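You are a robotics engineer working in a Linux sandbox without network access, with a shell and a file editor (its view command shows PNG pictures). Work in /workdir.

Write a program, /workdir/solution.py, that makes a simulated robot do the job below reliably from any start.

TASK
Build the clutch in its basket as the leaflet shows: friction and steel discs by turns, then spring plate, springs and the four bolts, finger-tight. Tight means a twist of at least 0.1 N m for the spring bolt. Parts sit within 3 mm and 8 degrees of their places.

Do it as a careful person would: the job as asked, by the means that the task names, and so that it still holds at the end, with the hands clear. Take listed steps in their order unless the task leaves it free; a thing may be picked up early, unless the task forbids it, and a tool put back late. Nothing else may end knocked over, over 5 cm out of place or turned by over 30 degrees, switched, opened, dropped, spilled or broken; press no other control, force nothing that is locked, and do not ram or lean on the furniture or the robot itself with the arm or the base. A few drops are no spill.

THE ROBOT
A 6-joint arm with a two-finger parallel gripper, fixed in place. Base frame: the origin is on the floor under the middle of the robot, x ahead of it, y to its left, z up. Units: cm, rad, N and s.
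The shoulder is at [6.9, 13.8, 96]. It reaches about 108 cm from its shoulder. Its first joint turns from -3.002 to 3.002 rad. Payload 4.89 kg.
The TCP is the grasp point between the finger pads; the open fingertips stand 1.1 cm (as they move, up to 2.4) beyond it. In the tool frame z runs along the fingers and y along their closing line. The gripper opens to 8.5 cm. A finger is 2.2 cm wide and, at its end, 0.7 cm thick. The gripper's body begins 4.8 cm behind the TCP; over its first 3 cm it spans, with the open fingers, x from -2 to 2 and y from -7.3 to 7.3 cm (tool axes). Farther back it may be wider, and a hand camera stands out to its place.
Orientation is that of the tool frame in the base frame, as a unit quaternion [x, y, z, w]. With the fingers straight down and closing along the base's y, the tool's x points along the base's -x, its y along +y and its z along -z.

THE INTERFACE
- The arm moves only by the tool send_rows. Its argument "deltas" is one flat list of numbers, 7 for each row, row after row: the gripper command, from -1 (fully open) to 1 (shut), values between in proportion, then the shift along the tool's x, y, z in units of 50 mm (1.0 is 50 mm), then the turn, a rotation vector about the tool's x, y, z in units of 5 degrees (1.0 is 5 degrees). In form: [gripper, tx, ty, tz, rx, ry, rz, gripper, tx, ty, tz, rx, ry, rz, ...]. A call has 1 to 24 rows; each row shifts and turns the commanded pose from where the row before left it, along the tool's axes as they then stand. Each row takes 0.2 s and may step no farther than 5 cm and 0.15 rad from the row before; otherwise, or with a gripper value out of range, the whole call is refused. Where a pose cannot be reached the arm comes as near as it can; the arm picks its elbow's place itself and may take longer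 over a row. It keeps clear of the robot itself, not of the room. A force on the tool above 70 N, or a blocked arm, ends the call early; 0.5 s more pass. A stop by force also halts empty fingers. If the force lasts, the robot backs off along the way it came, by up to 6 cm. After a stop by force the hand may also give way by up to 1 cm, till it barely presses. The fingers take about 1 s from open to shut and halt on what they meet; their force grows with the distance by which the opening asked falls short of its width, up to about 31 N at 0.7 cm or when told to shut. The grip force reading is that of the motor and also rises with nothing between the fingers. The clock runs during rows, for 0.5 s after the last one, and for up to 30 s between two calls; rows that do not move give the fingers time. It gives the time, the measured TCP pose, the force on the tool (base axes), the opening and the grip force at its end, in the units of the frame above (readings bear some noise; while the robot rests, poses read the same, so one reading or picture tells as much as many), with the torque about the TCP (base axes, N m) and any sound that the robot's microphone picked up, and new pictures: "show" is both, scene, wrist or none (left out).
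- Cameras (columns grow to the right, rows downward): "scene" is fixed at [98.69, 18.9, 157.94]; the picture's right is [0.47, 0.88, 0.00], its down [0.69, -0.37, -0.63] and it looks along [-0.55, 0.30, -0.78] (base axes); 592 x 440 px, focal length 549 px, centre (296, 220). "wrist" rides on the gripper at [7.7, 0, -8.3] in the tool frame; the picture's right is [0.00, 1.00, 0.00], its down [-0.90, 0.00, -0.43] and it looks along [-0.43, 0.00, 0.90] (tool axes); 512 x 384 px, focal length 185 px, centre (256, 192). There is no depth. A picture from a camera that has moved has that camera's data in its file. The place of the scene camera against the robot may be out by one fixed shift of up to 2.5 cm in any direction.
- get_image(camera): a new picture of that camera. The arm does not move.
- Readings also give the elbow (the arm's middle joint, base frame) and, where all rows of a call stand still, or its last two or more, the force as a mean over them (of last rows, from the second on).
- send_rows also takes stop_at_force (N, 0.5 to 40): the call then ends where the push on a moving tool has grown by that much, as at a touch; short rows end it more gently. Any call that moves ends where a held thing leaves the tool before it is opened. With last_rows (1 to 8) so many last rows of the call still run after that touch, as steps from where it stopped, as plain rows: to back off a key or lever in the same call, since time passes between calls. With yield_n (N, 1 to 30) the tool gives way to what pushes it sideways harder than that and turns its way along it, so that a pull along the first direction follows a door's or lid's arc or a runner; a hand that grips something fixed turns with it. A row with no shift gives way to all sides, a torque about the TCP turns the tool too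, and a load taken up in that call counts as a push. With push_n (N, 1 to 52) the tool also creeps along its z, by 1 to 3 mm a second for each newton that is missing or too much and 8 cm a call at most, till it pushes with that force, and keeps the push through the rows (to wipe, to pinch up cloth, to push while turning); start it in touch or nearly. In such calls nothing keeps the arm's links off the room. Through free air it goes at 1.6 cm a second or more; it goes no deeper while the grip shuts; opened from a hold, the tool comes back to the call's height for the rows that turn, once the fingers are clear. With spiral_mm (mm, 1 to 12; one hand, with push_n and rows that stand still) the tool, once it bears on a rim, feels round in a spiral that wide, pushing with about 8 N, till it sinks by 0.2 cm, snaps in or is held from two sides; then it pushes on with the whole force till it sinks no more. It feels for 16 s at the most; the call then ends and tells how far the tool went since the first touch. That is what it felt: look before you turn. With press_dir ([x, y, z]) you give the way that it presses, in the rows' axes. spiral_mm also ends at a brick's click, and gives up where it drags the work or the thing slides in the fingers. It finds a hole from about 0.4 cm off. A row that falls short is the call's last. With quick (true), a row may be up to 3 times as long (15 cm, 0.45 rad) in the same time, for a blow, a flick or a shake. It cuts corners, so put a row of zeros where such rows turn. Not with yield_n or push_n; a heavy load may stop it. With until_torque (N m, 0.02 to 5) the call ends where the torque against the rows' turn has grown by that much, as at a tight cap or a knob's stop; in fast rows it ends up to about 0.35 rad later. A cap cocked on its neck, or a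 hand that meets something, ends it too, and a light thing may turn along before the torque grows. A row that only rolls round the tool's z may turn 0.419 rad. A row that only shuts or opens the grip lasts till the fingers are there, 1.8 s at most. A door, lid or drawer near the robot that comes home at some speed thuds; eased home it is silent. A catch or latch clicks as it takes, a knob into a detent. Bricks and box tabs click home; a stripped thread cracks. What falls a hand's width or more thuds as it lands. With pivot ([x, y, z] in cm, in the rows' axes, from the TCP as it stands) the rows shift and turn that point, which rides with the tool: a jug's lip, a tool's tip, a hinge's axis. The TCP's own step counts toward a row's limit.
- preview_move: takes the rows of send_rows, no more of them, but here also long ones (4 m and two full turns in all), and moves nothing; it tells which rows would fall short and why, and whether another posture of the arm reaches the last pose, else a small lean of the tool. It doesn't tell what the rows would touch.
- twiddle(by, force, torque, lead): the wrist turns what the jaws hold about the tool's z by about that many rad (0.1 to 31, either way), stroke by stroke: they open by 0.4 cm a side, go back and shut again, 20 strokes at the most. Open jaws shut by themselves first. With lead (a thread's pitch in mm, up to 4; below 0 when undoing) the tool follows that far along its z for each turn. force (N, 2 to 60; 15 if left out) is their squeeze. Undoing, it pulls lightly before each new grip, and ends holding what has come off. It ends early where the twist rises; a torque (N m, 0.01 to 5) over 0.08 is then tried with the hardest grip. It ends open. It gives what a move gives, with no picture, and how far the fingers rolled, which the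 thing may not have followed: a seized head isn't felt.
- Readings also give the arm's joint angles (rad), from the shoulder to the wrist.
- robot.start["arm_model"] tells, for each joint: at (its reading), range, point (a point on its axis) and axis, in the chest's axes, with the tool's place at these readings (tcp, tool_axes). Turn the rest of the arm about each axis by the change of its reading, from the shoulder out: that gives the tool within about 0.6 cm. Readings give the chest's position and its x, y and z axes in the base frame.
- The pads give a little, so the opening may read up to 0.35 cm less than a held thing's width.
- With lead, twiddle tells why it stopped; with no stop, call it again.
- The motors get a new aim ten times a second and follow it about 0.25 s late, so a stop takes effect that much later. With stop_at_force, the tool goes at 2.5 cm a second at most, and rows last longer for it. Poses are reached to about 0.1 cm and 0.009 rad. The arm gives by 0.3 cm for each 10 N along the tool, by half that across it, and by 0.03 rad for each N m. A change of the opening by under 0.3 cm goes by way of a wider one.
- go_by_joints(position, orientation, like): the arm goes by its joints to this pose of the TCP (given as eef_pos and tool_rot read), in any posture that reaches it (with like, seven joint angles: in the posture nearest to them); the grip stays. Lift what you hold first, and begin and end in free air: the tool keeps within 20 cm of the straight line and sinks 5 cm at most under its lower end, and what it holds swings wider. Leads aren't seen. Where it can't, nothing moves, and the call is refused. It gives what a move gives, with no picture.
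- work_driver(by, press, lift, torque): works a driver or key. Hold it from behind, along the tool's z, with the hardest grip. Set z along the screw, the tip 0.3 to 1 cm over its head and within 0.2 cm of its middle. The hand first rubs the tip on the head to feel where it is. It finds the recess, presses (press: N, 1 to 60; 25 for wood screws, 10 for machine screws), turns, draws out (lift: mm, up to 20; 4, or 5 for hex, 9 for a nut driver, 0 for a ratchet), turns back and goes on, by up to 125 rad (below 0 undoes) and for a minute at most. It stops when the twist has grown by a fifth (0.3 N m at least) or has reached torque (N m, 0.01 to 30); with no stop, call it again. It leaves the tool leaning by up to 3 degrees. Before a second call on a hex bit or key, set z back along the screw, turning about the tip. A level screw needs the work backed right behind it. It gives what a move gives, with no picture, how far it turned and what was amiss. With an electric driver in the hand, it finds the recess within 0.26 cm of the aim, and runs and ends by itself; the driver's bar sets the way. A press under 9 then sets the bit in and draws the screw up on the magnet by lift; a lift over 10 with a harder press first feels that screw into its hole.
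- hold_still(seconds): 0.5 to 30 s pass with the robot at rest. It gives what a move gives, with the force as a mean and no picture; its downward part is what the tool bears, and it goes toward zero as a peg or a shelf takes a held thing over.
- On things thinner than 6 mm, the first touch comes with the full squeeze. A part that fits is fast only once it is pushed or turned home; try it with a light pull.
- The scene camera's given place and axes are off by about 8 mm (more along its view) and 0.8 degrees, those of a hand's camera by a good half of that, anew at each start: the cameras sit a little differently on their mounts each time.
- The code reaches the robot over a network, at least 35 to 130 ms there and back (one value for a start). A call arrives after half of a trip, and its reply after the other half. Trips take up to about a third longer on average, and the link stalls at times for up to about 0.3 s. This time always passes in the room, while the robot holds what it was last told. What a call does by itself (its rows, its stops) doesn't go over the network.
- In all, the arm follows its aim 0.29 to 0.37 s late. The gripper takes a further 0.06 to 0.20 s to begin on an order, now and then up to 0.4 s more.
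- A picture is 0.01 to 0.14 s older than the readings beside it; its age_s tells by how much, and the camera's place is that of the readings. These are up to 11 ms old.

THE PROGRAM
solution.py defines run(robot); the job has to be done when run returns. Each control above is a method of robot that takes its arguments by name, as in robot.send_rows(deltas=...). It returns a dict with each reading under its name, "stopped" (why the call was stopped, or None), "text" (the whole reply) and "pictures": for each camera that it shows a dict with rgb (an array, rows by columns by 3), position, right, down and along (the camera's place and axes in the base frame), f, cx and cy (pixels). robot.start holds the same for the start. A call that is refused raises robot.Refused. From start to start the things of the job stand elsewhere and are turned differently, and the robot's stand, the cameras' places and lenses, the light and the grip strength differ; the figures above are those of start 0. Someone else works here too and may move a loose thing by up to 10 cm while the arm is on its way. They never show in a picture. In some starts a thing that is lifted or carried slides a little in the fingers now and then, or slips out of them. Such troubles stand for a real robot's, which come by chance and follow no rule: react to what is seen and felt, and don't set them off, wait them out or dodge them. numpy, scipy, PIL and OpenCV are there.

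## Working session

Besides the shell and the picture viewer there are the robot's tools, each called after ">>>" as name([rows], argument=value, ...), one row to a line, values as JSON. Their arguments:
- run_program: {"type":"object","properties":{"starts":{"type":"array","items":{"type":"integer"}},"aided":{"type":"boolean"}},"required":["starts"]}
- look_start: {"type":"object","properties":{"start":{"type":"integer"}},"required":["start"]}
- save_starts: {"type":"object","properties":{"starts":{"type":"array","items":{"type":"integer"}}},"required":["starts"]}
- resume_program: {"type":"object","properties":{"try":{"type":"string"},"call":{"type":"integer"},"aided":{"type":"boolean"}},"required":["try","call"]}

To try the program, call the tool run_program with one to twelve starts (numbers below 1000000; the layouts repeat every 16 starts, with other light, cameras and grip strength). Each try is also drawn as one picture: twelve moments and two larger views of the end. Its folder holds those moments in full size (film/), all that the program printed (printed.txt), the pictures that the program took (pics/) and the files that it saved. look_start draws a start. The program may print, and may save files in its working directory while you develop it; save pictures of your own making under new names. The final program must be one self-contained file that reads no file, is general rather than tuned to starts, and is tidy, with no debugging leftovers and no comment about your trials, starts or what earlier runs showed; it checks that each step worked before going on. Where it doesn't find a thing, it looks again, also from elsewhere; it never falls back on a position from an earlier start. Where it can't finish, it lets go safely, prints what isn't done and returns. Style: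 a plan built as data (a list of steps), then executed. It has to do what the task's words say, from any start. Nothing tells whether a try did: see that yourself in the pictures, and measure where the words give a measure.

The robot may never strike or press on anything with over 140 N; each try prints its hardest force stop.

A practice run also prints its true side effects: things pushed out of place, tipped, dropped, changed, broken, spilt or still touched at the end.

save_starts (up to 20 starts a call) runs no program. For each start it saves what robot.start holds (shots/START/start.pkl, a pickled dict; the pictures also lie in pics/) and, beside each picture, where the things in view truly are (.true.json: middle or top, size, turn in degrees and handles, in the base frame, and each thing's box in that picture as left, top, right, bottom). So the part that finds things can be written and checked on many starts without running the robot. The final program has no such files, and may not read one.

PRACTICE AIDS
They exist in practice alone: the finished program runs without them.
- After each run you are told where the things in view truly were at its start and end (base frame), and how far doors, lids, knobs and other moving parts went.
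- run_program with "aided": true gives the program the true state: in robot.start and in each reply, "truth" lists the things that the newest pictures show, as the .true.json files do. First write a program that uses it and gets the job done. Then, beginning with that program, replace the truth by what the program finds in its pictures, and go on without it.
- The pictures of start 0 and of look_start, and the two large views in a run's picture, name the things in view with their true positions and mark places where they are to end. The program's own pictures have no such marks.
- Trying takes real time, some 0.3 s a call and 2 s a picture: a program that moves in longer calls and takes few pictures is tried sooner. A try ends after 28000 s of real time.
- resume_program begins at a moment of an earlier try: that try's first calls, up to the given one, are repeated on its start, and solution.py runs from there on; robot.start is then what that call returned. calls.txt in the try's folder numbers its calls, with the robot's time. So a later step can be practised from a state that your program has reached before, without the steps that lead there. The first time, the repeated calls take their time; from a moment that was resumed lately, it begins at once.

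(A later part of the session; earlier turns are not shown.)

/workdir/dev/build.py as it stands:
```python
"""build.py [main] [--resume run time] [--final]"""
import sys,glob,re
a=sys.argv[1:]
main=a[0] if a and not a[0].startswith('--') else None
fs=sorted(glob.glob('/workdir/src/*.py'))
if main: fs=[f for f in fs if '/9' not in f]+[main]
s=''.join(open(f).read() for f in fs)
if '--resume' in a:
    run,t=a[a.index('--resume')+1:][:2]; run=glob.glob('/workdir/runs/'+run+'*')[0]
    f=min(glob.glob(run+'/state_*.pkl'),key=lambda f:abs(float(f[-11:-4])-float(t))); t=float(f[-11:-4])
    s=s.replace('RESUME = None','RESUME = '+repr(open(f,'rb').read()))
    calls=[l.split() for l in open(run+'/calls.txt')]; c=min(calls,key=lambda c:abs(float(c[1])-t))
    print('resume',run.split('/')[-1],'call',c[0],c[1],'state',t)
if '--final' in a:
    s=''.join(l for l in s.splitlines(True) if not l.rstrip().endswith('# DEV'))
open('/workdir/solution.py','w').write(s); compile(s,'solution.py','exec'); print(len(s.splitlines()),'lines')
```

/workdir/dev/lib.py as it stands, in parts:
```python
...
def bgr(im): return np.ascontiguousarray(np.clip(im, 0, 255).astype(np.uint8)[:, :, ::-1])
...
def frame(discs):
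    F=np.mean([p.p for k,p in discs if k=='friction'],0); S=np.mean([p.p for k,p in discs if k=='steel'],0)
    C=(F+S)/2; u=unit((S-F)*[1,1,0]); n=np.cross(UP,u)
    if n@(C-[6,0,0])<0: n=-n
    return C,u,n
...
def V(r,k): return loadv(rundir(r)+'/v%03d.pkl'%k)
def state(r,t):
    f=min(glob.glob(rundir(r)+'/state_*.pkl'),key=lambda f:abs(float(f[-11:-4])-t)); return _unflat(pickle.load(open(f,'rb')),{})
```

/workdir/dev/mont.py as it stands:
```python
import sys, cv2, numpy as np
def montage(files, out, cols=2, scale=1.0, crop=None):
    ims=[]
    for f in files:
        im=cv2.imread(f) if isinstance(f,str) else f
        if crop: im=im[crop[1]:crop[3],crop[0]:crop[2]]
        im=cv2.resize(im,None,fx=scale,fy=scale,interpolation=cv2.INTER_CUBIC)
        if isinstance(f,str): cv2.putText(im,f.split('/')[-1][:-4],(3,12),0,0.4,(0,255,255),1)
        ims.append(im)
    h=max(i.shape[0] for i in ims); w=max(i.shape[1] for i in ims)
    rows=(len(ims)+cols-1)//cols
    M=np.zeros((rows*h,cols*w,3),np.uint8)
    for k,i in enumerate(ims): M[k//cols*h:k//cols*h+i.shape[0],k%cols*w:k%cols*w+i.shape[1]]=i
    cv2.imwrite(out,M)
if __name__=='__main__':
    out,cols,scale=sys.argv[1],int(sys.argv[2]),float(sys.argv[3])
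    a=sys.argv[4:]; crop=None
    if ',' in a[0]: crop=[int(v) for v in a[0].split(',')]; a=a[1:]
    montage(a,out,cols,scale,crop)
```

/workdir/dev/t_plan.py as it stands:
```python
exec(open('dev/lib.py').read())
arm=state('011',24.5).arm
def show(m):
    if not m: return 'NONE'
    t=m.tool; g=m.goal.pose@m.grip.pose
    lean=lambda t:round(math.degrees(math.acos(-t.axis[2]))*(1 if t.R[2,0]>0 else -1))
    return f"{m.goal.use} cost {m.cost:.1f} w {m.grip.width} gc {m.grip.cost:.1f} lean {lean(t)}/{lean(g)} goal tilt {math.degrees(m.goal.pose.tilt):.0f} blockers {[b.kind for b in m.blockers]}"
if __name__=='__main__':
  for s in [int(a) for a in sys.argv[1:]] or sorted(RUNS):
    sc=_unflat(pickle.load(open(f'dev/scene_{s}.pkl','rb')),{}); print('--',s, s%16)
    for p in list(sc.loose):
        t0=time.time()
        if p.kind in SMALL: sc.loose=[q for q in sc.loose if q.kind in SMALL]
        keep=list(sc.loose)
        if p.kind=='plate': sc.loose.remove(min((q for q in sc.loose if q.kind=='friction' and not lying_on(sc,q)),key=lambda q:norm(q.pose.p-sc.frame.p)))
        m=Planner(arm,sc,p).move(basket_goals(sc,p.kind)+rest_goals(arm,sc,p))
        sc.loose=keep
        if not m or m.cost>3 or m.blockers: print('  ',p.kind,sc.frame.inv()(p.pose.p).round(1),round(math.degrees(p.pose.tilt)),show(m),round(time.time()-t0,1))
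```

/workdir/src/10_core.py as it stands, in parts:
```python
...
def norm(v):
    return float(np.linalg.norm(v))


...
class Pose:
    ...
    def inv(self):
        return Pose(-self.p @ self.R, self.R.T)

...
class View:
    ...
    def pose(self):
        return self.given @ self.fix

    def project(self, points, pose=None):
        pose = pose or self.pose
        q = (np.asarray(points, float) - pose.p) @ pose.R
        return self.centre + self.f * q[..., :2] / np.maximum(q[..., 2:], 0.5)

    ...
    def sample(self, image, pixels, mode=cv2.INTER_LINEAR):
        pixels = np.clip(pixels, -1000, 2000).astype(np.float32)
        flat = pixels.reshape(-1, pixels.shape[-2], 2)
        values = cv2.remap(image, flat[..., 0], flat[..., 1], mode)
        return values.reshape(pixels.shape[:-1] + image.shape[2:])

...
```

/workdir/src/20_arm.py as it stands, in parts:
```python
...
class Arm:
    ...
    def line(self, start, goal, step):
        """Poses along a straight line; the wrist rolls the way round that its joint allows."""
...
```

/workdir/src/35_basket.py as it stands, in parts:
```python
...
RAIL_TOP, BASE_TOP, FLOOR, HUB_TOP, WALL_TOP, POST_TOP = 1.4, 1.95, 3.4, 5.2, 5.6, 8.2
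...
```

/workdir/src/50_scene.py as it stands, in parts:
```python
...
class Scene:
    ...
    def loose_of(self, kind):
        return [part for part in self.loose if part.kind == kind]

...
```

```bash
cd /workdir && python3 - <<'E'
s=open('dev/t_plan.py').read()
print('ok')
E
(timeout 570 python3 dev/t_plan.py 5 12 14 17 18 19 > /tmp/a.txt 2>&1 & timeout 570 python3 dev/t_plan.py 20 23 24 26 27 31 > /tmp/b.txt 2>&1; wait; cat /tmp/a.txt /tmp/b.txt)
```

```text
ok
-- 5 5
   friction [-19.    0.3   1.7] 0 basket cost 3.4 w 1.95 gc 0.6 lean 0/0 goal tilt 0 blockers [] 1.0
   steel [19.8 -0.3  1.6] 0 basket cost 11.5 w 1.42 gc 5.0 lean 0/0 goal tilt 0 blockers ['plate'] 0.9
   steel [ 19.6 -14.8   1.6] 0 basket cost 0.8 w 1.42 gc 0.0 lean 0/0 goal tilt 0 blockers ['plate'] 0.4
   bolt [  8.7 -23.7   1. ] 110 rest cost 22.4 w 1.9 gc 1.3 lean 5/-51 goal tilt 54 blockers [] 10.8
-- 12 12
   plate [22.1  2.8  2.1] 6 rest cost 11.0 w 2.2 gc 0.5 lean -22/-29 goal tilt 0 blockers [] 0.1
   friction [-19.2 -17.    1.7] 0 basket cost 0.9 w 1.22 gc 0.0 lean 0/0 goal tilt 0 blockers ['spring'] 0.3
   steel [18.3 -0.8  1.6] 0 basket cost 0.7 w 1.42 gc 0.0 lean 0/0 goal tilt 0 blockers ['plate'] 0.1
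-- 14 14
   steel [19.3  2.   1.6] 0 basket cost 0.7 w 1.42 gc 0.0 lean 0/0 goal tilt 0 blockers ['plate'] 0.2
   spring [ -9.6 -10.    0.8] 90 rest cost 14.5 w 1.65 gc 1.3 lean 45/-34 goal tilt 11 blockers [] 6.3
   spring [ 10.4 -16.4   0.8] 90 rest cost 14.5 w 1.65 gc 1.3 lean 45/-34 goal tilt 11 blockers [] 7.3
-- 17 1
   friction [-20.3  -3.    1.7] 0 basket cost 3.3 w 1.95 gc 0.6 lean 0/0 goal tilt 0 blockers [] 0.9
   steel [18.8 -4.3  1.6] 0 basket cost 0.7 w 1.42 gc 0.0 lean 0/0 goal tilt 0 blockers ['plate'] 0.3
   bolt [  1.8 -25.9   1.1] 180 rest cost 32.7 w 1.9 gc 0.6 lean 60/-5 goal tilt 115 blockers [] 12.2
-- 18 2
   plate [23.5  3.4  2. ] 11 rest cost 11.0 w 2.2 gc 0.5 lean -19/-29 goal tilt 0 blockers [] 0.2
   friction [-18.6   1.2   1.7] 0 basket cost 3.2 w 1.95 gc 0.6 lean 0/0 goal tilt 0 blockers [] 1.1
   steel [18.4  0.3  1.6] 0 basket cost 0.7 w 1.42 gc 0.0 lean 0/0 goal tilt 0 blockers ['plate'] 0.3
   bolt [ -3.3 -26.5   1.1] 180 rest cost 32.7 w 1.9 gc 0.6 lean 0/51 goal tilt 129 blockers [] 16.1
-- 19 3
   plate [37.5 -7.7  1.6] 12 rest cost 10.8 w 2.2 gc 0.2 lean -5/-14 goal tilt 0 blockers [] 0.1
   friction [-18.6  -3.1   1.7] 0 basket cost 3.1 w 1.95 gc 0.6 lean 0/0 goal tilt 0 blockers [] 1.0
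   steel [ 18.4 -15.5   1.6] 0 basket cost 0.7 w 1.42 gc 0.0 lean 0/0 goal tilt 0 blockers ['spring'] 0.3
-- 20 4
   plate [33.2  5.2  1.8] 16 rest cost 14.3 w 2.2 gc 0.9 lean -43/-54 goal tilt 0 blockers [] 0.2
   spring [-7.4 -9.6  0.8] 90 rest cost 31.1 w 1.65 gc 0.8 lean -20/59 goal tilt 11 blockers ['spring'] 6.4
   spring [-4.9 -8.9  0.8] 90 rest cost 30.8 w 1.65 gc 0.8 lean -20/59 goal tilt 11 blockers ['spring'] 4.5
-- 23 7
   plate [27.2 -4.3  2. ] 2 rest cost 11.0 w 2.2 gc 0.5 lean -27/-29 goal tilt 0 blockers [] 0.2
   friction [-20.3  -2.5   1.7] 0 basket cost 3.4 w 1.95 gc 0.6 lean 0/0 goal tilt 0 blockers [] 0.6
   friction [-19.9 -16.9   1.7] 0 basket cost 1.0 w 1.22 gc 0.0 lean 0/0 goal tilt 0 blockers ['spring'] 0.3
   steel [18.8 -2.5  1.6] 0 basket cost 0.7 w 1.42 gc 0.0 lean 0/0 goal tilt 0 blockers ['plate'] 0.2
   spring [ 3.8 -9.   0.8] 90 rest cost 30.6 w 1.65 gc 0.8 lean 15/0 goal tilt 90 blockers [] 3.5
   spring [10.1 -6.5  0.8] 90 rest cost 14.7 w 1.65 gc 0.8 lean -20/59 goal tilt 11 blockers [] 4.5
-- 24 8
   plate [37.1  2.3  1.9] 0 rest cost 11.0 w 2.2 gc 0.2 lean -14/-14 goal tilt 0 blockers [] 0.1
   friction [-18.2  -0.3   1.7] 0 basket cost 3.7 w 1.95 gc 0.6 lean 0/0 goal tilt 0 blockers [] 0.7
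   spring [ 2.3 -9.1  0.8] 90 rest cost 14.6 w 1.65 gc 0.8 lean -20/59 goal tilt 11 blockers [] 5.3
-- 26 10
   plate [28.   2.8  2. ] 3 rest cost 11.8 w 2.2 gc 0.5 lean -26/-29 goal tilt 0 blockers [] 0.2
   friction [-19.   -4.3   1.7] 0 basket cost 3.5 w 1.95 gc 0.6 lean 0/0 goal tilt 0 blockers [] 0.6
   steel [19.9  2.1  1.6] 0 basket cost 2.0 w 1.42 gc 0.0 lean 0/0 goal tilt 0 blockers ['plate'] 0.2
   spring [ 10.8 -12.7   0.9] 70 rest cost 13.1 w 1.65 gc 0.8 lean -15/55 goal tilt 0 blockers [] 7.1
   bolt [ 13.1 -22.8   1.5] 132 rest cost 22.7 w 1.9 gc 0.8 lean 57/-21 goal tilt 54 blockers [] 6.9
-- 27 11
   friction [-19.   -2.2   1.7] 0 basket cost 3.9 w 1.95 gc 0.6 lean 0/0 goal tilt 0 blockers [] 1.1
-- 31 15
   plate [36.6 -4.4  1.8] 2 rest cost 10.9 w 2.2 gc 0.2 lean -13/-14 goal tilt 0 blockers [] 0.2
   friction [-20.6   0.6   1.7] 0 basket cost 3.7 w 1.95 gc 0.6 lean 0/0 goal tilt 0 blockers [] 1.1
   spring [ -4.4 -10.5   0.8] 90 rest cost 15.2 w 1.65 gc 0.8 lean -20/59 goal tilt 11 blockers [] 7.1
```

```bash
cd /workdir && python3 dev/build.py
```

```text
1993 lines
```

>>> run_program(starts=[41,43,44,45,46,47])

```text
start 41: the program ran to its end; ended at 1734 s after 337 calls; force stops 0; side effects: none; picture: runs/022_start41/film.png
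truly, at the start (base frame, cm): friction disc middle [17.4, 54.9, 75.5], turned -1.0 degrees; toothed steel disc middle [58.1, 53.6, 75.5], turned 10.0 degrees; friction disc middle [3.0, 55.2, 75.5], turned 21.0 degrees; toothed steel disc middle [72.5, 54.3, 75.5], turned 24.0 degrees; friction disc middle [17.7, 69.3, 75.5], turned 43.0 degrees; toothed steel disc middle [56.7, 67.8, 75.5], turned 42.0 degrees; friction disc middle [3.3, 69.6, 75.5], turned 65.0 degrees; spring plate middle [62.8, 68.2, 76.5], turned -81.0 degrees; clutch spring middle [32.1, 56.4, 75.2], turned -33.0 degrees; clutch spring middle [35.7, 52.9, 77.1], turned 0.0 degrees; clutch spring middle [40.8, 58.8, 75.2], turned -8.0 degrees; clutch spring middle [52.1, 59.1, 75.8], turned -71.0 degrees; spring bolt middle [33.5, 43.5, 75.1], turned -46.0 degrees; spring bolt middle [35.7, 47.9, 75.8], turned 0.0 degrees; spring bolt middle [40.3, 47.9, 75.8], turned 0.0 degrees; spring bolt middle [46.4, 43.5, 75.1], turned 29.0 degrees
truly, at the end (base frame, cm): friction disc middle [38.0, 67.9, 79.0], turned -60.0 degrees; spring plate middle [38.0, 68.0, 80.2], turned -90.0 degrees; clutch spring middle [39.9, 66.1, 80.9], turned 4.0 degrees; clutch spring middle [36.1, 69.8, 80.9], turned 43.0 degrees; clutch spring middle [39.9, 69.7, 80.9], turned -60.0 degrees; clutch spring middle [36.2, 66.1, 80.9], turned -124.0 degrees; spring bolt middle [36.2, 66.1, 82.1], turned -62.0 degrees; spring bolt middle [39.9, 69.8, 82.2], turned 7.0 degrees; spring bolt middle [36.2, 69.8, 82.2], turned 3.0 degrees; spring bolt middle [39.9, 66.1, 82.2], turned 15.0 degrees; clutch leaflet middle [44.1, 91.7, 87.3], turned 9.0 degrees; bolt holder middle [38.4, 50.5, 75.4], turned -1.0 degrees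; disc board middle [64.9, 61.2, 74.7], turned 3.0 degrees; disc board middle [10.3, 62.2, 74.7], turned -1.0 degrees
spring 2: the fingers met something above the spring
bolt 1: the bolt does not screw home
bolt 2: the bolt does not screw home
The clutch is built.

start 43: the program ran to its end; ended at 1290 s after 297 calls; force stops 0; side effects: none; picture: runs/022_start43/film.png
truly, at the start (base frame, cm): friction disc middle [14.7, 56.5, 75.5], turned 3.0 degrees; toothed steel disc middle [51.8, 56.3, 75.5], turned 5.0 degrees; friction disc middle [0.4, 55.7, 75.5], turned 25.0 degrees; toothed steel disc middle [66.2, 55.7, 75.5], turned 18.0 degrees; friction disc middle [14.0, 70.8, 75.5], turned 47.0 degrees; toothed steel disc middle [52.4, 70.6, 75.5], turned 33.0 degrees; friction disc middle [-0.4, 70.1, 75.5], turned 69.0 degrees; spring plate middle [66.5, 64.9, 76.6], turned -137.0 degrees; clutch spring middle [27.0, 63.5, 75.2], turned -21.0 degrees; clutch spring middle [30.7, 57.9, 77.1], turned 0.0 degrees; clutch spring middle [33.6, 62.7, 75.2], turned -16.0 degrees; clutch spring middle [49.3, 57.0, 76.6], turned 29.0 degrees; spring bolt middle [26.1, 52.9, 75.8], turned 0.0 degrees; spring bolt middle [30.7, 52.9, 75.8], turned 0.0 degrees; spring bolt middle [35.3, 52.9, 75.8], turned 0.0 degrees; spring bolt middle [41.4, 46.7, 75.1], turned 139.0 degrees
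truly, at the end (base frame, cm): friction disc middle [33.0, 73.1, 79.0], turned 120.0 degrees; spring plate middle [33.0, 72.9, 80.2], turned -90.0 degrees; clutch spring middle [31.3, 74.8, 80.9], turned 24.0 degrees; clutch spring middle [31.1, 71.1, 80.9], turned -47.0 degrees; clutch spring middle [34.8, 74.7, 80.9], turned -62.0 degrees; clutch spring middle [35.0, 71.2, 80.9], turned 77.0 degrees; spring bolt middle [31.2, 71.1, 82.1], turned -30.0 degrees; spring bolt middle [34.9, 74.8, 82.2], turned -19.0 degrees; spring bolt middle [31.2, 74.8, 82.2], turned 1.0 degrees; spring bolt middle [34.9, 71.1, 82.2], turned 148.0 degrees; clutch leaflet middle [42.6, 96.2, 87.3], turned -9.0 degrees; bolt holder middle [33.1, 55.5, 75.4], turned 0.0 degrees; disc board middle [59.3, 63.2, 74.7], turned -2.0 degrees; disc board middle [7.2, 63.3, 74.7], turned 3.0 degrees
friction disc (layer 1): the fingers met something above the friction
The clutch is built.

start 44: the program ran to its end; ended at 1391 s after 345 calls; force stops 0; side effects: none; picture: runs/022_start44/film.png
truly, at the start (base frame, cm): friction disc middle [23.8, 56.0, 75.5], turned 4.0 degrees; toothed steel disc middle [61.3, 57.8, 75.5], turned 7.0 degrees; friction disc middle [9.4, 55.0, 75.5], turned 26.0 degrees; toothed steel disc middle [75.7, 57.8, 75.5], turned 21.0 degrees; friction disc middle [22.9, 70.3, 75.5], turned 48.0 degrees; toothed steel disc middle [61.3, 72.2, 75.5], turned 35.0 degrees; friction disc middle [8.5, 69.4, 75.5], turned 70.0 degrees; spring plate middle [65.2, 75.8, 76.6], turned 62.0 degrees; clutch spring middle [29.6, 53.2, 75.8], turned -48.0 degrees; clutch spring middle [40.9, 62.9, 75.2], turned 85.0 degrees; clutch spring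 middle [45.3, 57.9, 77.1], turned 0.0 degrees; clutch spring middle [55.7, 54.8, 75.8], turned -156.0 degrees; spring bolt middle [43.8, 46.7, 75.1], turned 0.0 degrees; spring bolt middle [38.6, 48.5, 75.1], turned -83.0 degrees; spring bolt middle [49.3, 46.9, 75.1], turned -152.0 degrees; spring bolt middle [58.8, 47.6, 75.1], turned -87.0 degrees
truly, at the end (base frame, cm): friction disc middle [43.0, 73.0, 79.0], turned 179.0 degrees; spring plate middle [43.0, 73.1, 80.2], turned 90.0 degrees; clutch spring middle [44.9, 71.1, 80.9], turned 4.0 degrees; clutch spring middle [44.8, 74.7, 80.9], turned 43.0 degrees; clutch spring middle [41.2, 74.8, 80.9], turned 38.0 degrees; clutch spring middle [41.2, 71.1, 80.9], turned 152.0 degrees; spring bolt middle [41.2, 74.8, 82.2], turned 3.0 degrees; spring bolt middle [44.8, 74.8, 82.2], turned -91.0 degrees; spring bolt middle [41.2, 71.2, 82.1], turned 179.0 degrees; spring bolt middle [44.8, 71.2, 82.2], turned -90.0 degrees; bolt holder middle [43.0, 55.5, 75.4], turned 0.0 degrees; disc board middle [68.5, 65.0, 74.7], turned 0.0 degrees; clutch leaflet middle [39.5, 97.8, 87.3], turned -2.0 degrees; disc board middle [16.2, 62.7, 74.7], turned 4.0 degrees
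friction disc (layer 1): the fingers met something above the friction
friction disc (layer 1): the fingers met something above the friction
The clutch is built.

start 45: the program ran to its end; ended at 1407 s after 330 calls; force stops 0; side effects: none; picture: runs/022_start45/film.png
truly, at the start (base frame, cm): friction disc middle [19.1, 56.7, 75.5], turned 2.0 degrees; toothed steel disc middle [56.1, 59.2, 75.5], turned 7.0 degrees; friction disc middle [4.7, 56.2, 75.5], turned 24.0 degrees; toothed steel disc middle [70.5, 59.1, 75.5], turned 21.0 degrees; friction disc middle [18.6, 71.1, 75.5], turned 46.0 degrees; toothed steel disc middle [56.2, 73.6, 75.5], turned 35.0 degrees; friction disc middle [4.2, 70.6, 75.5], turned 68.0 degrees; spring plate middle [68.4, 79.6, 76.4], turned -94.0 degrees; clutch spring middle [28.8, 62.7, 75.2], turned -114.0 degrees; clutch spring middle [35.7, 57.9, 77.1], turned 0.0 degrees; clutch spring middle [37.4, 63.7, 75.2], turned -22.0 degrees; clutch spring middle [50.5, 64.7, 75.8], turned 68.0 degrees; spring bolt middle [29.7, 48.5, 75.1], turned -5.0 degrees; spring bolt middle [35.7, 52.9, 75.8], turned 0.0 degrees; spring bolt middle [40.3, 52.9, 75.8], turned 0.0 degrees; spring bolt middle [49.4, 48.2, 75.1], turned 172.0 degrees
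truly, at the end (base frame, cm): friction disc middle [38.0, 73.0, 79.0], turned -60.0 degrees; friction disc middle [38.0, 73.0, 78.5], turned -120.0 degrees; spring plate middle [38.0, 73.0, 80.2], turned -90.0 degrees; clutch spring middle [36.1, 74.9, 80.9], turned -67.0 degrees; clutch spring middle [39.8, 71.1, 80.9], turned 53.0 degrees; clutch spring middle [39.8, 74.9, 80.9], turned -66.0 degrees; clutch spring middle [36.2, 71.2, 80.9], turned 25.0 degrees; spring bolt middle [36.2, 71.2, 82.1], turned -47.0 degrees; spring bolt middle [39.8, 74.8, 82.2], turned 6.0 degrees; spring bolt middle [36.2, 74.8, 82.2], turned -21.0 degrees; spring bolt middle [39.8, 71.2, 82.2], turned 158.0 degrees; bolt holder middle [37.9, 55.5, 75.4], turned 0.0 degrees; clutch leaflet middle [38.3, 95.9, 87.3], turned -6.0 degrees; disc board middle [63.4, 66.3, 74.7], turned 0.0 degrees; disc board middle [11.7, 63.6, 74.7], turned 2.0 degrees
friction disc (layer 5): the friction disc is not in its place
bolt 4: the bolt does not screw home
The clutch is built.

start 46: the program ran to its end; ended at 1530 s after 362 calls; force stops 0; side effects: none; picture: runs/022_start46/film.png
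truly, at the start (base frame, cm): friction disc middle [12.7, 52.8, 75.5], turned -3.0 degrees; toothed steel disc middle [52.3, 55.6, 75.5], turned 7.0 degrees; friction disc middle [-1.7, 53.4, 75.5], turned 19.0 degrees; toothed steel disc middle [66.7, 55.6, 75.5], turned 21.0 degrees; friction disc middle [13.3, 67.1, 75.5], turned 41.0 degrees; toothed steel disc middle [52.3, 70.0, 75.5], turned 35.0 degrees; friction disc middle [-1.1, 67.8, 75.5], turned 63.0 degrees; spring plate middle [59.9, 67.8, 76.6], turned -26.0 degrees; clutch spring middle [23.3, 58.0, 74.8], turned -107.0 degrees; clutch spring middle [29.7, 55.1, 77.1], turned 6.0 degrees; clutch spring middle [37.6, 57.0, 75.2], turned 2.0 degrees; clutch spring middle [43.6, 51.6, 74.8], turned 92.0 degrees; spring bolt middle [26.1, 47.9, 75.8], turned 0.0 degrees; spring bolt middle [24.6, 41.4, 75.1], turned 140.0 degrees; spring bolt middle [32.4, 42.9, 75.1], turned 90.0 degrees; spring bolt middle [46.9, 44.2, 75.1], turned -37.0 degrees
truly, at the end (base frame, cm): friction disc middle [33.0, 68.1, 79.0], turned -60.0 degrees; spring plate middle [33.0, 67.9, 80.2], turned 0.0 degrees; clutch spring middle [31.2, 66.1, 80.9], turned 178.0 degrees; clutch spring middle [31.2, 69.8, 80.9], turned 60.0 degrees; clutch spring middle [34.8, 69.7, 80.9], turned -28.0 degrees; clutch spring middle [34.8, 66.1, 80.9], turned 170.0 degrees; spring bolt middle [34.8, 69.8, 82.2], turned 1.0 degrees; spring bolt middle [34.8, 66.2, 82.2], turned 148.0 degrees; spring bolt middle [31.2, 69.8, 82.2], turned 90.0 degrees; spring bolt middle [31.2, 66.2, 82.1], turned -65.0 degrees; clutch leaflet middle [37.4, 91.8, 87.3], turned 5.0 degrees; bolt holder middle [33.0, 50.5, 75.4], turned 0.0 degrees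; disc board middle [59.5, 62.8, 74.7], turned 0.0 degrees; disc board middle [5.8, 60.3, 74.7], turned -3.0 degrees
friction disc (layer 1): the fingers met something above the friction
friction disc (layer 5): the arm was stopped: stopped in row 7: the held thing left the tool; the commanded pose is now the measured one
spring 3: the spring has shifted in the fingers
spring 4: the spring has shifted in the fingers
The clutch is built.

start 47: the program ran to its end; ended at 1462 s after 375 calls; force stops 0; side effects: none; picture: runs/022_start47/film.png
truly, at the start (base frame, cm): friction disc middle [22.7, 49.1, 75.5], turned 1.0 degrees; toothed steel disc middle [62.6, 47.2, 75.5], turned 8.0 degrees; friction disc middle [8.3, 48.8, 75.5], turned 23.0 degrees; toothed steel disc middle [77.0, 47.5, 75.5], turned 22.0 degrees; friction disc middle [22.4, 63.5, 75.5], turned 45.0 degrees; toothed steel disc middle [62.3, 61.6, 75.5], turned 36.0 degrees; friction disc middle [8.0, 63.2, 75.5], turned 67.0 degrees; spring plate middle [79.6, 58.6, 76.4], turned 148.0 degrees; clutch spring middle [38.6, 52.5, 74.8], turned 1.0 degrees; clutch spring middle [40.7, 47.9, 77.1], turned 0.0 degrees; clutch spring middle [47.5, 52.6, 75.2], turned -150.0 degrees; clutch spring middle [52.9, 53.2, 75.2], turned -153.0 degrees; spring bolt middle [36.1, 42.9, 75.8], turned 0.0 degrees; spring bolt middle [40.7, 42.9, 75.8], turned 0.0 degrees; spring bolt middle [34.9, 37.9, 75.1], turned -111.0 degrees; spring bolt middle [49.9, 42.9, 75.8], turned 0.0 degrees
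truly, at the end (base frame, cm): friction disc middle [43.1, 62.9, 79.0], turned -120.0 degrees; spring plate middle [43.1, 62.9, 80.2], turned -180.0 degrees; clutch spring middle [44.9, 61.1, 80.9], turned -118.0 degrees; clutch spring middle [41.2, 61.2, 80.9], turned -47.0 degrees; clutch spring middle [44.8, 64.8, 80.9], turned 158.0 degrees; clutch spring middle [41.2, 64.9, 80.9], turned -116.0 degrees; spring bolt middle [41.2, 61.1, 82.1], turned -35.0 degrees; spring bolt middle [44.9, 64.8, 82.2], turned 1.0 degrees; spring bolt middle [44.9, 61.1, 82.2], turned -116.0 degrees; spring bolt middle [41.2, 64.8, 82.2], turned -22.0 degrees; clutch leaflet middle [53.1, 85.8, 87.3], turned 3.0 degrees; bolt holder middle [42.9, 45.5, 75.4], turned 0.0 degrees; disc board middle [69.6, 54.5, 74.7], turned 1.0 degrees; disc board middle [15.4, 56.2, 74.7], turned 1.0 degrees
friction disc (layer 1): the fingers met something above the friction
friction disc (layer 1): the fingers met something above the friction
friction disc (layer 1): the fingers met something above the friction
friction disc (layer 7): the friction is not held as it should be
The clutch is built.
```

```bash
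cd /workdir; cat dev/f.sh dev/log.sh; for s in 43 44 46 47; do echo == $s; grep -n -B7 "trouble: the fingers met" runs/022_start$s/trace.txt | cut -c1-220; done
```

```text
f () 
{ 
    grep "^##" runs/$1*/trace.txt | cut -c4- | grep -vE "^  (free)" | awk -v a=$2 -v b=$3 '/^plan|^search/{t=$2} t>=a && t<=b {printf "%s%s", (/^  / ? " |" : "\n"), $0}' | sed 's/  */ /g;s/the tool went since the first touch//g;s/spiral_mm/sp/g;s/ lean 0 0 tilt 0 \[\]//;s/the twist at the wrist rose to the torque asked for/TQ/g;s/ None//g;s/twiddle/tw/g' | cut -c1-${4:-600}
}
grep "^##" runs/$1*/trace.txt | cut -c4- | grep -vE "^  (free|twiddle)" | awk '{printf "%s%s", (/^  / ? " |" : "\n"), $0}' | sed 's/  */ /g;s/the tool went since the first touch//g;s/spiral_mm/sp/g;s/ lean 0 0 tilt 0 \[\]//' | cut -c1-${2:-330}
== 43
35-send 63.2 [15.2  66.22 81.35] [15.21, 66.13, 81.37] [-0.7, 0.8, 0.0] 2.65 2.63  
36-picture 9 63.2
37-##   refit friction [ 0.03 -0.03  0.  ] tilt 0 0.0 share 0.91 1.02
38-## plan 63.2 friction [-19.1  -2.1   1.7] basket 3.8 w 1.95 lean 0 0 tilt 0 []
39-send 65.2 [15.25 66.19 81.35] [15.21, 66.13, 81.38] [-0.3, -0.9, 0.6] 2.65 2.63  
40-settled 0 [ 0.036  0.064 -0.031]
41-send 68.1 [15.25 66.19 77.2 ] [15.17, 66.18, 77.53] [-0.1, 0.1, 1.2] 2.65 2.63 stopped in row 10: the force on the tool changed by as much as was asked; the commanded pose now lies on the row's line, as far along as t
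42:## trouble: the fingers met something above the friction
== 44
38-##   refit friction [0.03 0.07 0.  ] tilt 0 0.0 share 0.82 0.99
39-## plan 63.8 friction [-20.1  -2.6   1.7] basket 4.9 w 1.95 lean 0 0 tilt 0 []
40-send 68.0 [21.69 75.14 81.36] [21.57, 74.88, 81.61] [-0.2, -0.3, 0.0] 3.45 3.44  
41-resync [ 0.18 -0.22 -0.25] [-0.002  0.002  0.002]
42-send 69.1 [21.65 75.06 81.44] [21.65, 75.14, 81.35] [-0.7, 0.6, -0.8] 3.45 3.44  
43-settled 1 [ 0.038 -0.003  0.01 ]
44-send 71.9 [21.65 75.06 77.29] [21.55, 75.14, 77.68] [0.0, -1.1, 0.9] 3.45 3.44 stopped in row 10: the force on the tool changed by as much as was asked; the commanded pose now lies on the row's line, as far along as t
45:## trouble: the fingers met something above the friction
--
53-picture 11 81.7
54-##   refit friction [0.03 0.01 0.  ] tilt 0 0.0 share 0.87 1.0
55-## plan 81.7 friction [-20.1  -2.6   1.7] basket 5.4 w 1.95 lean 0 0 tilt 0 []
56-send 83.7 [24.19 65.52 81.36] [24.1, 65.62, 81.46] [0.0, 0.1, -0.1] 2.65 2.64  
57-send 84.8 [24.26 65.45 81.29] [24.27, 65.57, 81.34] [-0.4, 0.7, 0.4] 2.65 2.64  
58-settled 1 [-0.077 -0.053  0.02 ]
59-send 87.6 [24.26 65.45 77.14] [24.34, 65.55, 77.75] [0.7, 0.2, 0.9] 2.65 2.64 stopped in row 10: the force on the tool changed by as much as was asked; the commanded pose now lies on the row's line, as far along as th
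60:## trouble: the fingers met something above the friction
== 46
37-picture 9 63.6
38-##   refit friction [0.   0.03 0.  ] tilt 0 0.0 share 0.87 0.98
39-## plan 63.6 friction [-19.7  -0.9   1.7] basket 4.1 w 1.95 lean 0 0 tilt 0 []
40-send 65.8 [12.57 71.94 81.36] [12.41, 72.02, 81.32] [0.4, -1.0, -0.4] 3.45 3.48  
41-send 67.0 [12.68 71.88 81.39] [12.57, 71.98, 81.32] [-0.9, 0.2, 0.1] 3.45 3.48  
42-settled 1 [ 0.001 -0.04   0.043]
43-send 69.8 [12.68 71.88 77.24] [12.57, 72.02, 77.69] [0.1, -0.3, 0.7] 3.45 3.48 stopped in row 10: the force on the tool changed by as much as was asked; the commanded pose now lies on the row's line, as far along as t
44:## trouble: the fingers met something above the friction
== 47
37-picture 9 62.0
38-##   refit friction [ 0.   -0.02  0.  ] tilt 0 0.0 share 0.83 0.95
39-## plan 62.0 friction [-20.6   0.5   1.7] basket 3.4 w 1.95 lean 0 0 tilt 0 []
40-send 63.9 [23.37 58.82 81.46] [23.47, 58.88, 81.42] [0.2, 0.2, 0.3] 2.65 2.61  
41-send 65.0 [23.3  58.77 81.49] [23.39, 58.83, 81.53] [0.8, 0.3, 0.2] 2.65 2.61  
42-settled 1 [-0.018 -0.013 -0.069]
43-send 67.8 [23.3  58.77 77.34] [23.45, 58.94, 77.69] [1.3, 0.6, 0.2] 2.65 2.61 stopped in row 10: the force on the tool changed by as much as was asked; the commanded pose now lies on the row's line, as far along as th
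44:## trouble: the fingers met something above the friction
--
52-resync [-0.03  0.22 -0.02] [-0.001 -0.006 -0.005]
53-picture 11 80.4
54-##   refit friction [0.   0.04 0.  ] tilt 0 0.0 share 0.84 0.96
55-## plan 80.4 friction [-20.6   0.6   1.7] basket 5.1 w 1.22 lean 0 0 tilt 0 []
56-send 82.4 [23.26 68.2  81.46] [23.26, 68.26, 81.5] [-0.3, 1.0, 0.1] 1.92 1.91  
57-settled 0 [-0.002 -0.055 -0.039]
58-send 85.2 [23.26 68.2  77.32] [23.4, 68.32, 77.77] [-0.7, -0.5, 1.6] 1.92 1.91 stopped in row 10: the force on the tool changed by as much as was asked; the commanded pose now lies on the row's line, as far along as t
59:## trouble: the fingers met something above the friction
--
100-picture 22 136.9
101-##   refit friction [-0.01 -0.01  0.  ] tilt 0 0.0 share 0.85 0.92
102-## plan 136.9 friction [-20.6   0.5   1.7] basket 5.1 w 1.95 lean 0 0 tilt 0 []
103-send 139.3 [21.33 68.56 81.46] [21.18, 68.61, 81.46] [0.8, -0.7, -0.1] 3.45 3.5  
104-send 140.3 [21.44 68.53 81.46] [21.28, 68.53, 81.46] [-0.6, 0.5, 1.0] 3.45 3.5  
105-settled 1 [0.053 0.031 0.001]
106-send 143.1 [21.44 68.53 77.31] [21.34, 68.52, 77.69] [0.2, -0.2, 0.3] 3.45 3.43 stopped in row 10: the force on the tool changed by as much as was asked; the commanded pose now lies on the row's line, as far along as
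107:## trouble: the fingers met something above the friction
```

```bash
cd /workdir && for s in 41 45; do echo == $s; grep -n -E "twiddle|tight|trouble|lowered|in hand|press" runs/022_start$s/trace.txt | tail -62 | cut -c1-260 | grep -A60 -m1 -B6 twiddle; done
```

```text
== 41
495:##   in hand [-0.17 -0.   -0.  ] [-0.  0. -0.] 0.5 1.68
499:##   lowered 0.59 [ 0.   1.1 -0.9]
501:##   press {} []
502:##   lowered -0.01 [-0.3  1.6  5.5]
532:##   in hand [-0.05 -0.    0.  ] [0. 0. 0.] 0.59 1.35
537:##   lowered -0.03 [0.1 0.3 0.2]
538:##   twiddle 625.0 [39.86, 69.85, 85.5] 19.024 7 None None
539:##   twiddle 687.2 [39.81, 69.81, 85.36] 15.708 6 None None
540:##   twiddle 730.9 [39.82, 69.83, 85.38] 3.473 5 the twist at the wrist rose to the torque asked for None
541:##   tight True 0.41
543:## trouble: the bolt does not screw home
556:##   twiddle 805.9 [39.86, 69.82, 85.06] 7.749 7 None None
557:##   twiddle 852.3 [39.82, 69.83, 85.05] 3.421 6 the twist at the wrist rose to the torque asked for None
558:##   tight True 0.1
581:##   in hand [-0.03 -0.   -0.  ] [0. 0. 0.] 0.53 1.36
587:##   lowered 0.02 [0.7 0.2 0.7]
588:##   twiddle 948.0 [36.23, 69.76, 85.47] 18.85 7 None None
589:##   twiddle 1010.4 [36.23, 69.85, 85.33] 15.882 6 None None
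590:##   twiddle 1082.5 [36.19, 69.84, 85.27] 15.708 7 None None
591:##   twiddle 1148.5 [36.24, 69.81, 85.3] 6.946 8 None None
592:##   twiddle 1211.9 [36.2, 69.78, 85.22] 14.137 7 None None
593:##   tight False 0.24
595:## trouble: the bolt does not screw home
609:##   twiddle 1299.5 [36.2, 69.86, 85.08] 6.929 8 None None
610:##   twiddle 1336.1 [36.21, 69.84, 85.06] 3.229 5 the twist at the wrist rose to the torque asked for None
611:##   tight True 0.11
636:##   in hand [ 0.13 -0.    0.  ] [ 0.  0. -0.] 0.91 1.21
641:##   lowered -0.14 [-0.2  0.   0.3]
642:##   twiddle 1427.7 [36.19, 66.15, 85.26] 19.024 7 None None
643:##   twiddle 1489.8 [36.18, 66.17, 85.02] 15.708 6 None None
644:##   twiddle 1523.4 [36.15, 66.13, 85.02] 3.159 4 the twist at the wrist rose to the torque asked for None
645:##   tight True 0.09
672:##   in hand [-0. -0. -0.] [ 0. -0.  0.] 0.94 1.19
678:##   lowered 0.09 [ 0.8 -0.9 -2.3]
680:##   press {} []
681:##   lowered -0.01 [ 1.2 -1.3  6.8]
682:##   twiddle 1617.0 [39.87, 66.13, 85.31] 19.024 7 None None
683:##   twiddle 1679.7 [39.91, 66.2, 85.2] 15.708 6 None None
684:##   twiddle 1726.2 [39.87, 66.15, 85.13] 5.358 5 the twist at the wrist rose to the torque asked for None
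685:##   tight True 0.23
== 45
536:##   press {} []
537:##   lowered 0.61 [-3.   0.6  1.9]
539:##   press {'spiral_mm': 3} ['the tool went since the first touch: [-0.13, -0.1, 0.0]']
540:##   lowered 0.01 [-0.6  2.3  0.7]
565:##   in hand [0.09 0.   0.  ] [0. 0. 0.] 0.48 1.33
570:##   lowered -0.01 [ 0.8 -0.4  0.8]
571:##   twiddle 696.0 [39.85, 74.81, 85.37] 19.024 7 None None
572:##   twiddle 758.2 [39.85, 74.84, 85.25] 15.708 6 None None
573:##   twiddle 800.4 [39.86, 74.87, 85.23] 3.473 5 the twist at the wrist rose to the torque asked for None
574:##   tight True 0.29
601:##   in hand [ 0.05 -0.   -0.  ] [ 0.  0. -0.] 0.5 1.34
610:##   lowered -0.02 [-0.3  0.8  0.8]
611:##   twiddle 894.5 [36.15, 74.86, 85.42] 18.85 7 None None
612:##   twiddle 956.4 [36.19, 74.84, 85.14] 15.708 6 None None
613:##   twiddle 991.3 [36.18, 74.87, 85.09] 3.927 4 the twist at the wrist rose to the torque asked for None
614:##   tight True 0.08
641:##   in hand [ 0.2 -0.  -0. ] [ 0.  0. -0.] 0.87 1.24
645:##   lowered -0.1 [ 1.1 -1.1  2.8]
646:##   twiddle 1081.6 [36.14, 71.14, 85.32] 18.85 7 None None
647:##   twiddle 1143.5 [36.15, 71.13, 85.08] 15.708 6 None None
648:##   twiddle 1178.2 [36.12, 71.21, 84.99] 2.199 4 the twist at the wrist rose to the torque asked for None
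649:##   tight True 0.09
674:##   in hand [-0.05 -0.    0.  ] [ 0. -0.  0.] 0.79 1.31
680:##   lowered 0.03 [-0.5  0.3 -0.3]
681:##   twiddle 1286.2 [39.85, 71.17, 85.55] 19.024 7 None None
682:##   twiddle 1348.3 [39.86, 71.2, 85.41] 15.708 6 None None
683:##   twiddle 1373.5 [39.84, 71.19, 85.34] 2.217 3 the twist at the wrist rose to the torque asked for None
684:##   tight True 0.43
686:## trouble: the bolt does not screw home
697:##   twiddle 1400.6 [39.84, 71.36, 85.08] 0.0 2 the twist at the wrist rose to the torque asked for None
698:##   tight True 0.15
```

```bash
cd /workdir && . dev/f.sh; echo 45; f 022_start45 180 330 700; echo; echo 46;  f 022_start46 180 330 500;  f 022_start46 480 860 600 | grep -v "| refit[^|]*$"; echo 47; f 022_start47 330 480 500
```

```text
45

plan 208.1 friction [-33.9 -2.4 1.7] basket 0.9 w 1.22 | refit friction [0.01 0.05 0. ] tilt 0 0.0 share 0.79 0.88
plan 215.3 friction [-33.9 -2.4 1.7] basket 0.9 w 1.22 | took [ 0.11 0.04 -0.01] 1.19 | in hand [-0.12 -0.19 0.06] [0.3 0.1 0.5] 0.91 1.19 | looks 0.81 36 | stack 0.39 | stack 0.27 | stack 0.22 | stack 0.26
trouble: the friction disc is not in its place | looks 0.89 36 | stack 0.1 | looks 0.17 36
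search 292.4 {'friction': 1, 'steel': 1, 'plate': 1, 'spring': 4, 'bolt': 4}
plan 292.4 steel [ 32.4 -14. 1.6] basket 0.8 w 1.42 | refit steel [ 0.02 -0.02 0. ] tilt 0 0.0 share 0.92 1.07
plan 319.9 steel [ 32.5 -14. 1.6] basket 0.7 w 1.42 | took [ 0.05 -0.02 -0.04] 1.44 | in hand [-0.01 -0.07 -0.01] [-0.4 -0.2 -0.3] 0.89 1.44 | looks 1.0 36 | stack -0.01

46

plan 185.4 steel [ 33.8 -12.3 1.6] basket 0.7 w 1.42 | took [-0.05 -0.1 0. ] 1.43 | in hand [0.1 0.15 0.01] [-0.1 0.1 -0.1] 0.95 1.43 | looks 1.0 36 | stack -0.1
plan 214.0 friction [-34.1 -0.3 1.7] basket 0.9 w 1.22 | refit friction [0.02 0.02 0. ] tilt 0 0.0 share 0.88 0.98
plan 220.9 friction [-34.1 -0.3 1.7] basket 0.9 w 1.22 | took [-0.02 0.04 0.02] 1.2
trouble: the arm was stopped: stopped in row 7: the held thing left the tool; the commanded pose is now the measured one | looks 0.0 36
search 260.2 {'friction': 2, 'steel': 1, 'plate': 1, 'spring': 4, 'bolt': 4}
plan 260.2 friction [-34.3 0.3 1.7] basket 0.9 w 1.22 | refit friction [ 0.05 -0.02 0. ] tilt 0 0.0 share 0.91 1.01
plan 287.3 friction [-34.2 0.3 1.7] basket 0.9 w 1.22 | took [ 0.05 0.04 -0.04] 1.21 | in hand [ 0.07 -0.03 -0.05] [0.2 0.5 0.2] 0.94 1.21 | looks 0.72 36 | stack 0.06
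plan 316.5 steel [19.3 2. 1.6] basket 0.7 w 1.42 lean 0 0 tilt 0 ['plate']
plan 316.5 plate [26.9 -0.1 2.1] rest 10.0 w 2.2 lean 2 0 tilt 0 [] | refit plate [ 0.01 -0.02 -0.02] tilt 2 2.2 share 0.83 0.94
plan 323.3 plate [27. -0.1 2. ] rest 10.0 w 2.2 lean 2 0 tilt 0 [] | took [ 0.02 -0.08 -0.03] 2.2 | in hand [-0.01 -0.07 -0.02] [ 0.4 0.3 -0.2] 0.85 2.2

plan 499.5 spring [ -3.3 -12.9 3.2] basket 0.1 w 1.65 | took [-0.02 -0.01 0.04] 1.7 | in hand [0.01 0. 0. ] [-0. 11.7 0. ] 0.46 1.7 | lowered 2.47 [0.1 2. 0. ] | press {} [] | lowered 2.07 [ 2. 4. -1.] | press {'sp': 3} [': [0.12, 0.03, -0.95]'] | lowered 0.04 [ 0.1 -0.1 1.9] | looks 1.0 36
plan 543.5 spring [ -9.6 -10. 0.8] rest 14.4 w 1.65 lean 45 34 tilt 11 [] | took [ 0.07 0.01 -0.08] 1.69 | in hand [ 0.08 -0. 0.08] [ 0. 0. -0.] 0.1 1.69
trouble: the spring has shifted in the fingers | looks 0.0 36
search 607.7 {'friction': 0, 'steel': 0, 'plate': 0, 'spring': 2, 'bolt': 2}
plan 624.3 spring [-19.5 -8.3 1.9] basket 0.1 w 1.65 | took [-0.08 0.01 -0.04] 1.66 | in hand [-0.03 -0. 0. ] [ 0. 0. -0.] 0.88 1.66 | lowered 0.01 [0.1 0.8 0.5] | looks 1.0 36
plan 661.4 spring [ 10.6 -16.3 0.8] rest 14.6 w 1.65 lean 45 34 tilt 11 [] | took [-0.01 0.01 -0.07] 1.68 | in hand [-0. 0. -0.] [-0. 0. -0.] 0.09 1.68
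trouble: the spring has shifted in the fingers | looks 0.0 36
search 718.2 {'friction': 0, 'steel': 0, 'plate': 0, 'spring': 1, 'bolt': 4}
plan 737.9 spring [ 18.9 -10.4 1.9] basket 0.1 w 1.65 | took [ 0.01 -0.06 -0.08] 1.6 | in hand [-0.16 0. -0. ] [-0. 0. -0.] 0.75 1.6 | lowered 0.6 [0.3 0.9 0.2] | press {} [] | lowered 0.03 [0.6 3.5 3.2] | looks 1.0 36
plan 767.2 bolt [ -6.9 -20.1 1.9] basket 0.1 w 1.33 | took [-0.02 -0.02 -0.02] 1.36 | in hand [0.07 0. 0. ] [ 0. 0. -0.] 0.57 1.36 | lowered 0.01 [ 4. -0.7 1.7] | tw 847.7 [34.81, 69.83, 85.51] 18.85 7 | tw 910.0 [34.82, 69.85, 85.19] 15.708 6 | tw 943.8 [34.84, 69.85, 85.1] 3.491 4 TQ | tight True 0.19 | looks 1.0 36
47

plan 346.0 friction [-34.7 -14.2 1.7] basket 0.7 w 1.95 | refit friction [-0.05 0.05 0. ] tilt 0 0.0 share 0.86 0.94
plan 352.5 friction [-34.8 -14.1 1.7] basket 0.6 w 1.95 | took [-0.1 0.17 0.08] 2.0 | in hand [-0.08 0.16 -0.02] [-0.2 0.1 -1.9] 0.97 2.0 | looks 0.67 36 | stack 0.01
plan 381.6 steel [ 34. -15.5 1.6] basket 0.8 w 1.42 | refit steel [0.01 0.05 0. ] tilt 0 0.0 share 0.96 1.02
plan 388.5 steel [ 34. -15.4 1.6] basket 0.8 w 1.42 | took [0.07 0.05 0.06] 1.49 | in hand [ 0.06 -0.08 -0.03] [0.2 0.2 0.2] 0.93 1.49 | looks 1.0 36 | stack -0.14
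plan 414.2 friction [-20.6 0.6 1.7] basket 7.1 w 1.22 | refit friction [-0.07 0.01 0. ] tilt 0 0.0 share 0.84 0.96
plan 422.0 friction [-20.7 0.6 1.7] basket 10.6 w 1.95 | took [-0.13 0.05 0.12] 1.66
trouble: the friction is not held as it should be
plan 435.7 friction [-20.7 0.6 1.7] basket 10.6 w 1.95 | refit friction [-0.25 0.14 0. ] tilt 0 0.0 share 0.76 0.85
plan 441.4 friction [-20.9 0.7 1.7] basket 6.7 w 1.22 | took [-0.02 -0.09 -0.01] 1.29 | in hand [-0.17 -0.17 -0.02] [ 0. 0.3 -1.2] 0.91 1.29 | looks 0.67 36 | stack -0.11
plan 478.3 plate [36.6 -4.3 1.9] rest 10.7 w 2.2 lean 14 14 tilt 0 [] | refit plate [-0.02 -0.04 0. ] tilt 0 0.0 share 0.6 0.65
```

```bash
cd /workdir && cat > /tmp/t.py <<'E'
exec(open('dev/lib.py').read())
T={43:([7.2,63.3],3,[14.0,70.8]),44:([16.2,62.7],4,[22.9,70.3]),46:([5.8,60.3],-3,[13.3,67.1]),47:([15.4,56.2],1,[22.4,63.5]),41:([10.3,62.2],-1,[17.7,69.3]),45:([11.7,63.6],2,[18.6,71.1])}
for s,(b,y,d) in T.items():
    j=state('022_start%d'%s,50); sc=j.scene
    B=min(sc.boards,key=lambda q:norm(q.p[:2]-b)); D=min(sc.loose_of('friction'),key=lambda q:norm(q.pose.p[:2]-d))
    print(s,'board',(B.p[:2]-b).round(2),round(math.degrees(B.yaw)-y,1),'disc',(D.pose.p[:2]-d).round(2),'in board',[B.inv()(q.pose.p)[:2].round(2).tolist() for q in sc.loose_of('friction')])
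E
python3 /tmp/t.py
```

```text
43 board [0.1  0.14] -0.0 disc [0.08 0.23] in board [[7.12, -7.15], [7.17, 7.23], [-7.24, -7.17], [-7.26, 7.25]]
44 board [ 0.03 -0.09] -0.2 disc [-0.   -0.04] in board [[7.16, 7.19], [-7.15, -7.21], [7.15, -7.18], [-7.22, 7.18]]
46 board [-0.07 -0.16] 0.4 disc [-0.05 -0.12] in board [[7.18, -7.19], [7.21, 7.18], [-7.13, -7.18], [-7.21, 7.19]]
47 board [-0.04  0.14] 0.1 disc [-0.05  0.18] in board [[7.11, -7.18], [7.13, 7.2], [-7.29, 7.23], [-7.28, -7.17]]
41 board [-0.   -0.13] -0.1 disc [-0.03 -0.16] in board [[7.23, 7.22], [7.21, -7.18], [-7.11, -7.21], [-7.16, 7.23]]
45 board [-0.09  0.12] 0.4 disc [-0.1   0.13] in board [[7.15, -7.19], [7.2, 7.21], [-7.12, -7.2], [-7.21, 7.22]]
```

```bash
cd /workdir && cat > /tmp/t.py <<'E'
exec(open('dev/lib.py').read())
ims=[]
for s,k in ((43,9),(44,9),(46,9),(47,9)):
    j=state('022_start%d'%s,50); sc=j.scene; v=V('022_start%d'%s,k)
    B=min(sc.boards,key=lambda q:sc.frame.inv()(q.p)[0])
    xs,ys=np.meshgrid(np.arange(0,15,0.03),np.arange(15,0,-0.03))
    P=B(np.stack([xs,ys,np.full_like(xs,RAIL_TOP)],-1))
    im=bgr(v.sample(v.rgb,v.project(P),cv2.INTER_CUBIC))
    for x in (4.05,4.75,9.65,10.35):
        for y in range(0,500,25): cv2.line(im,(int(x/0.03),y),(int(x/0.03),y+8),(0,255,0),1)
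    cv2.line(im,(0,int(1/0.03)),(499,int(1/0.03)),(0,0,255),1)
    ims.append(im)
cv2.imwrite('/tmp/o.png',np.vstack([np.hstack(ims[:2]),np.hstack(ims[2:])]))
E
python3 /tmp/t.py
```

```text
(no output)
```

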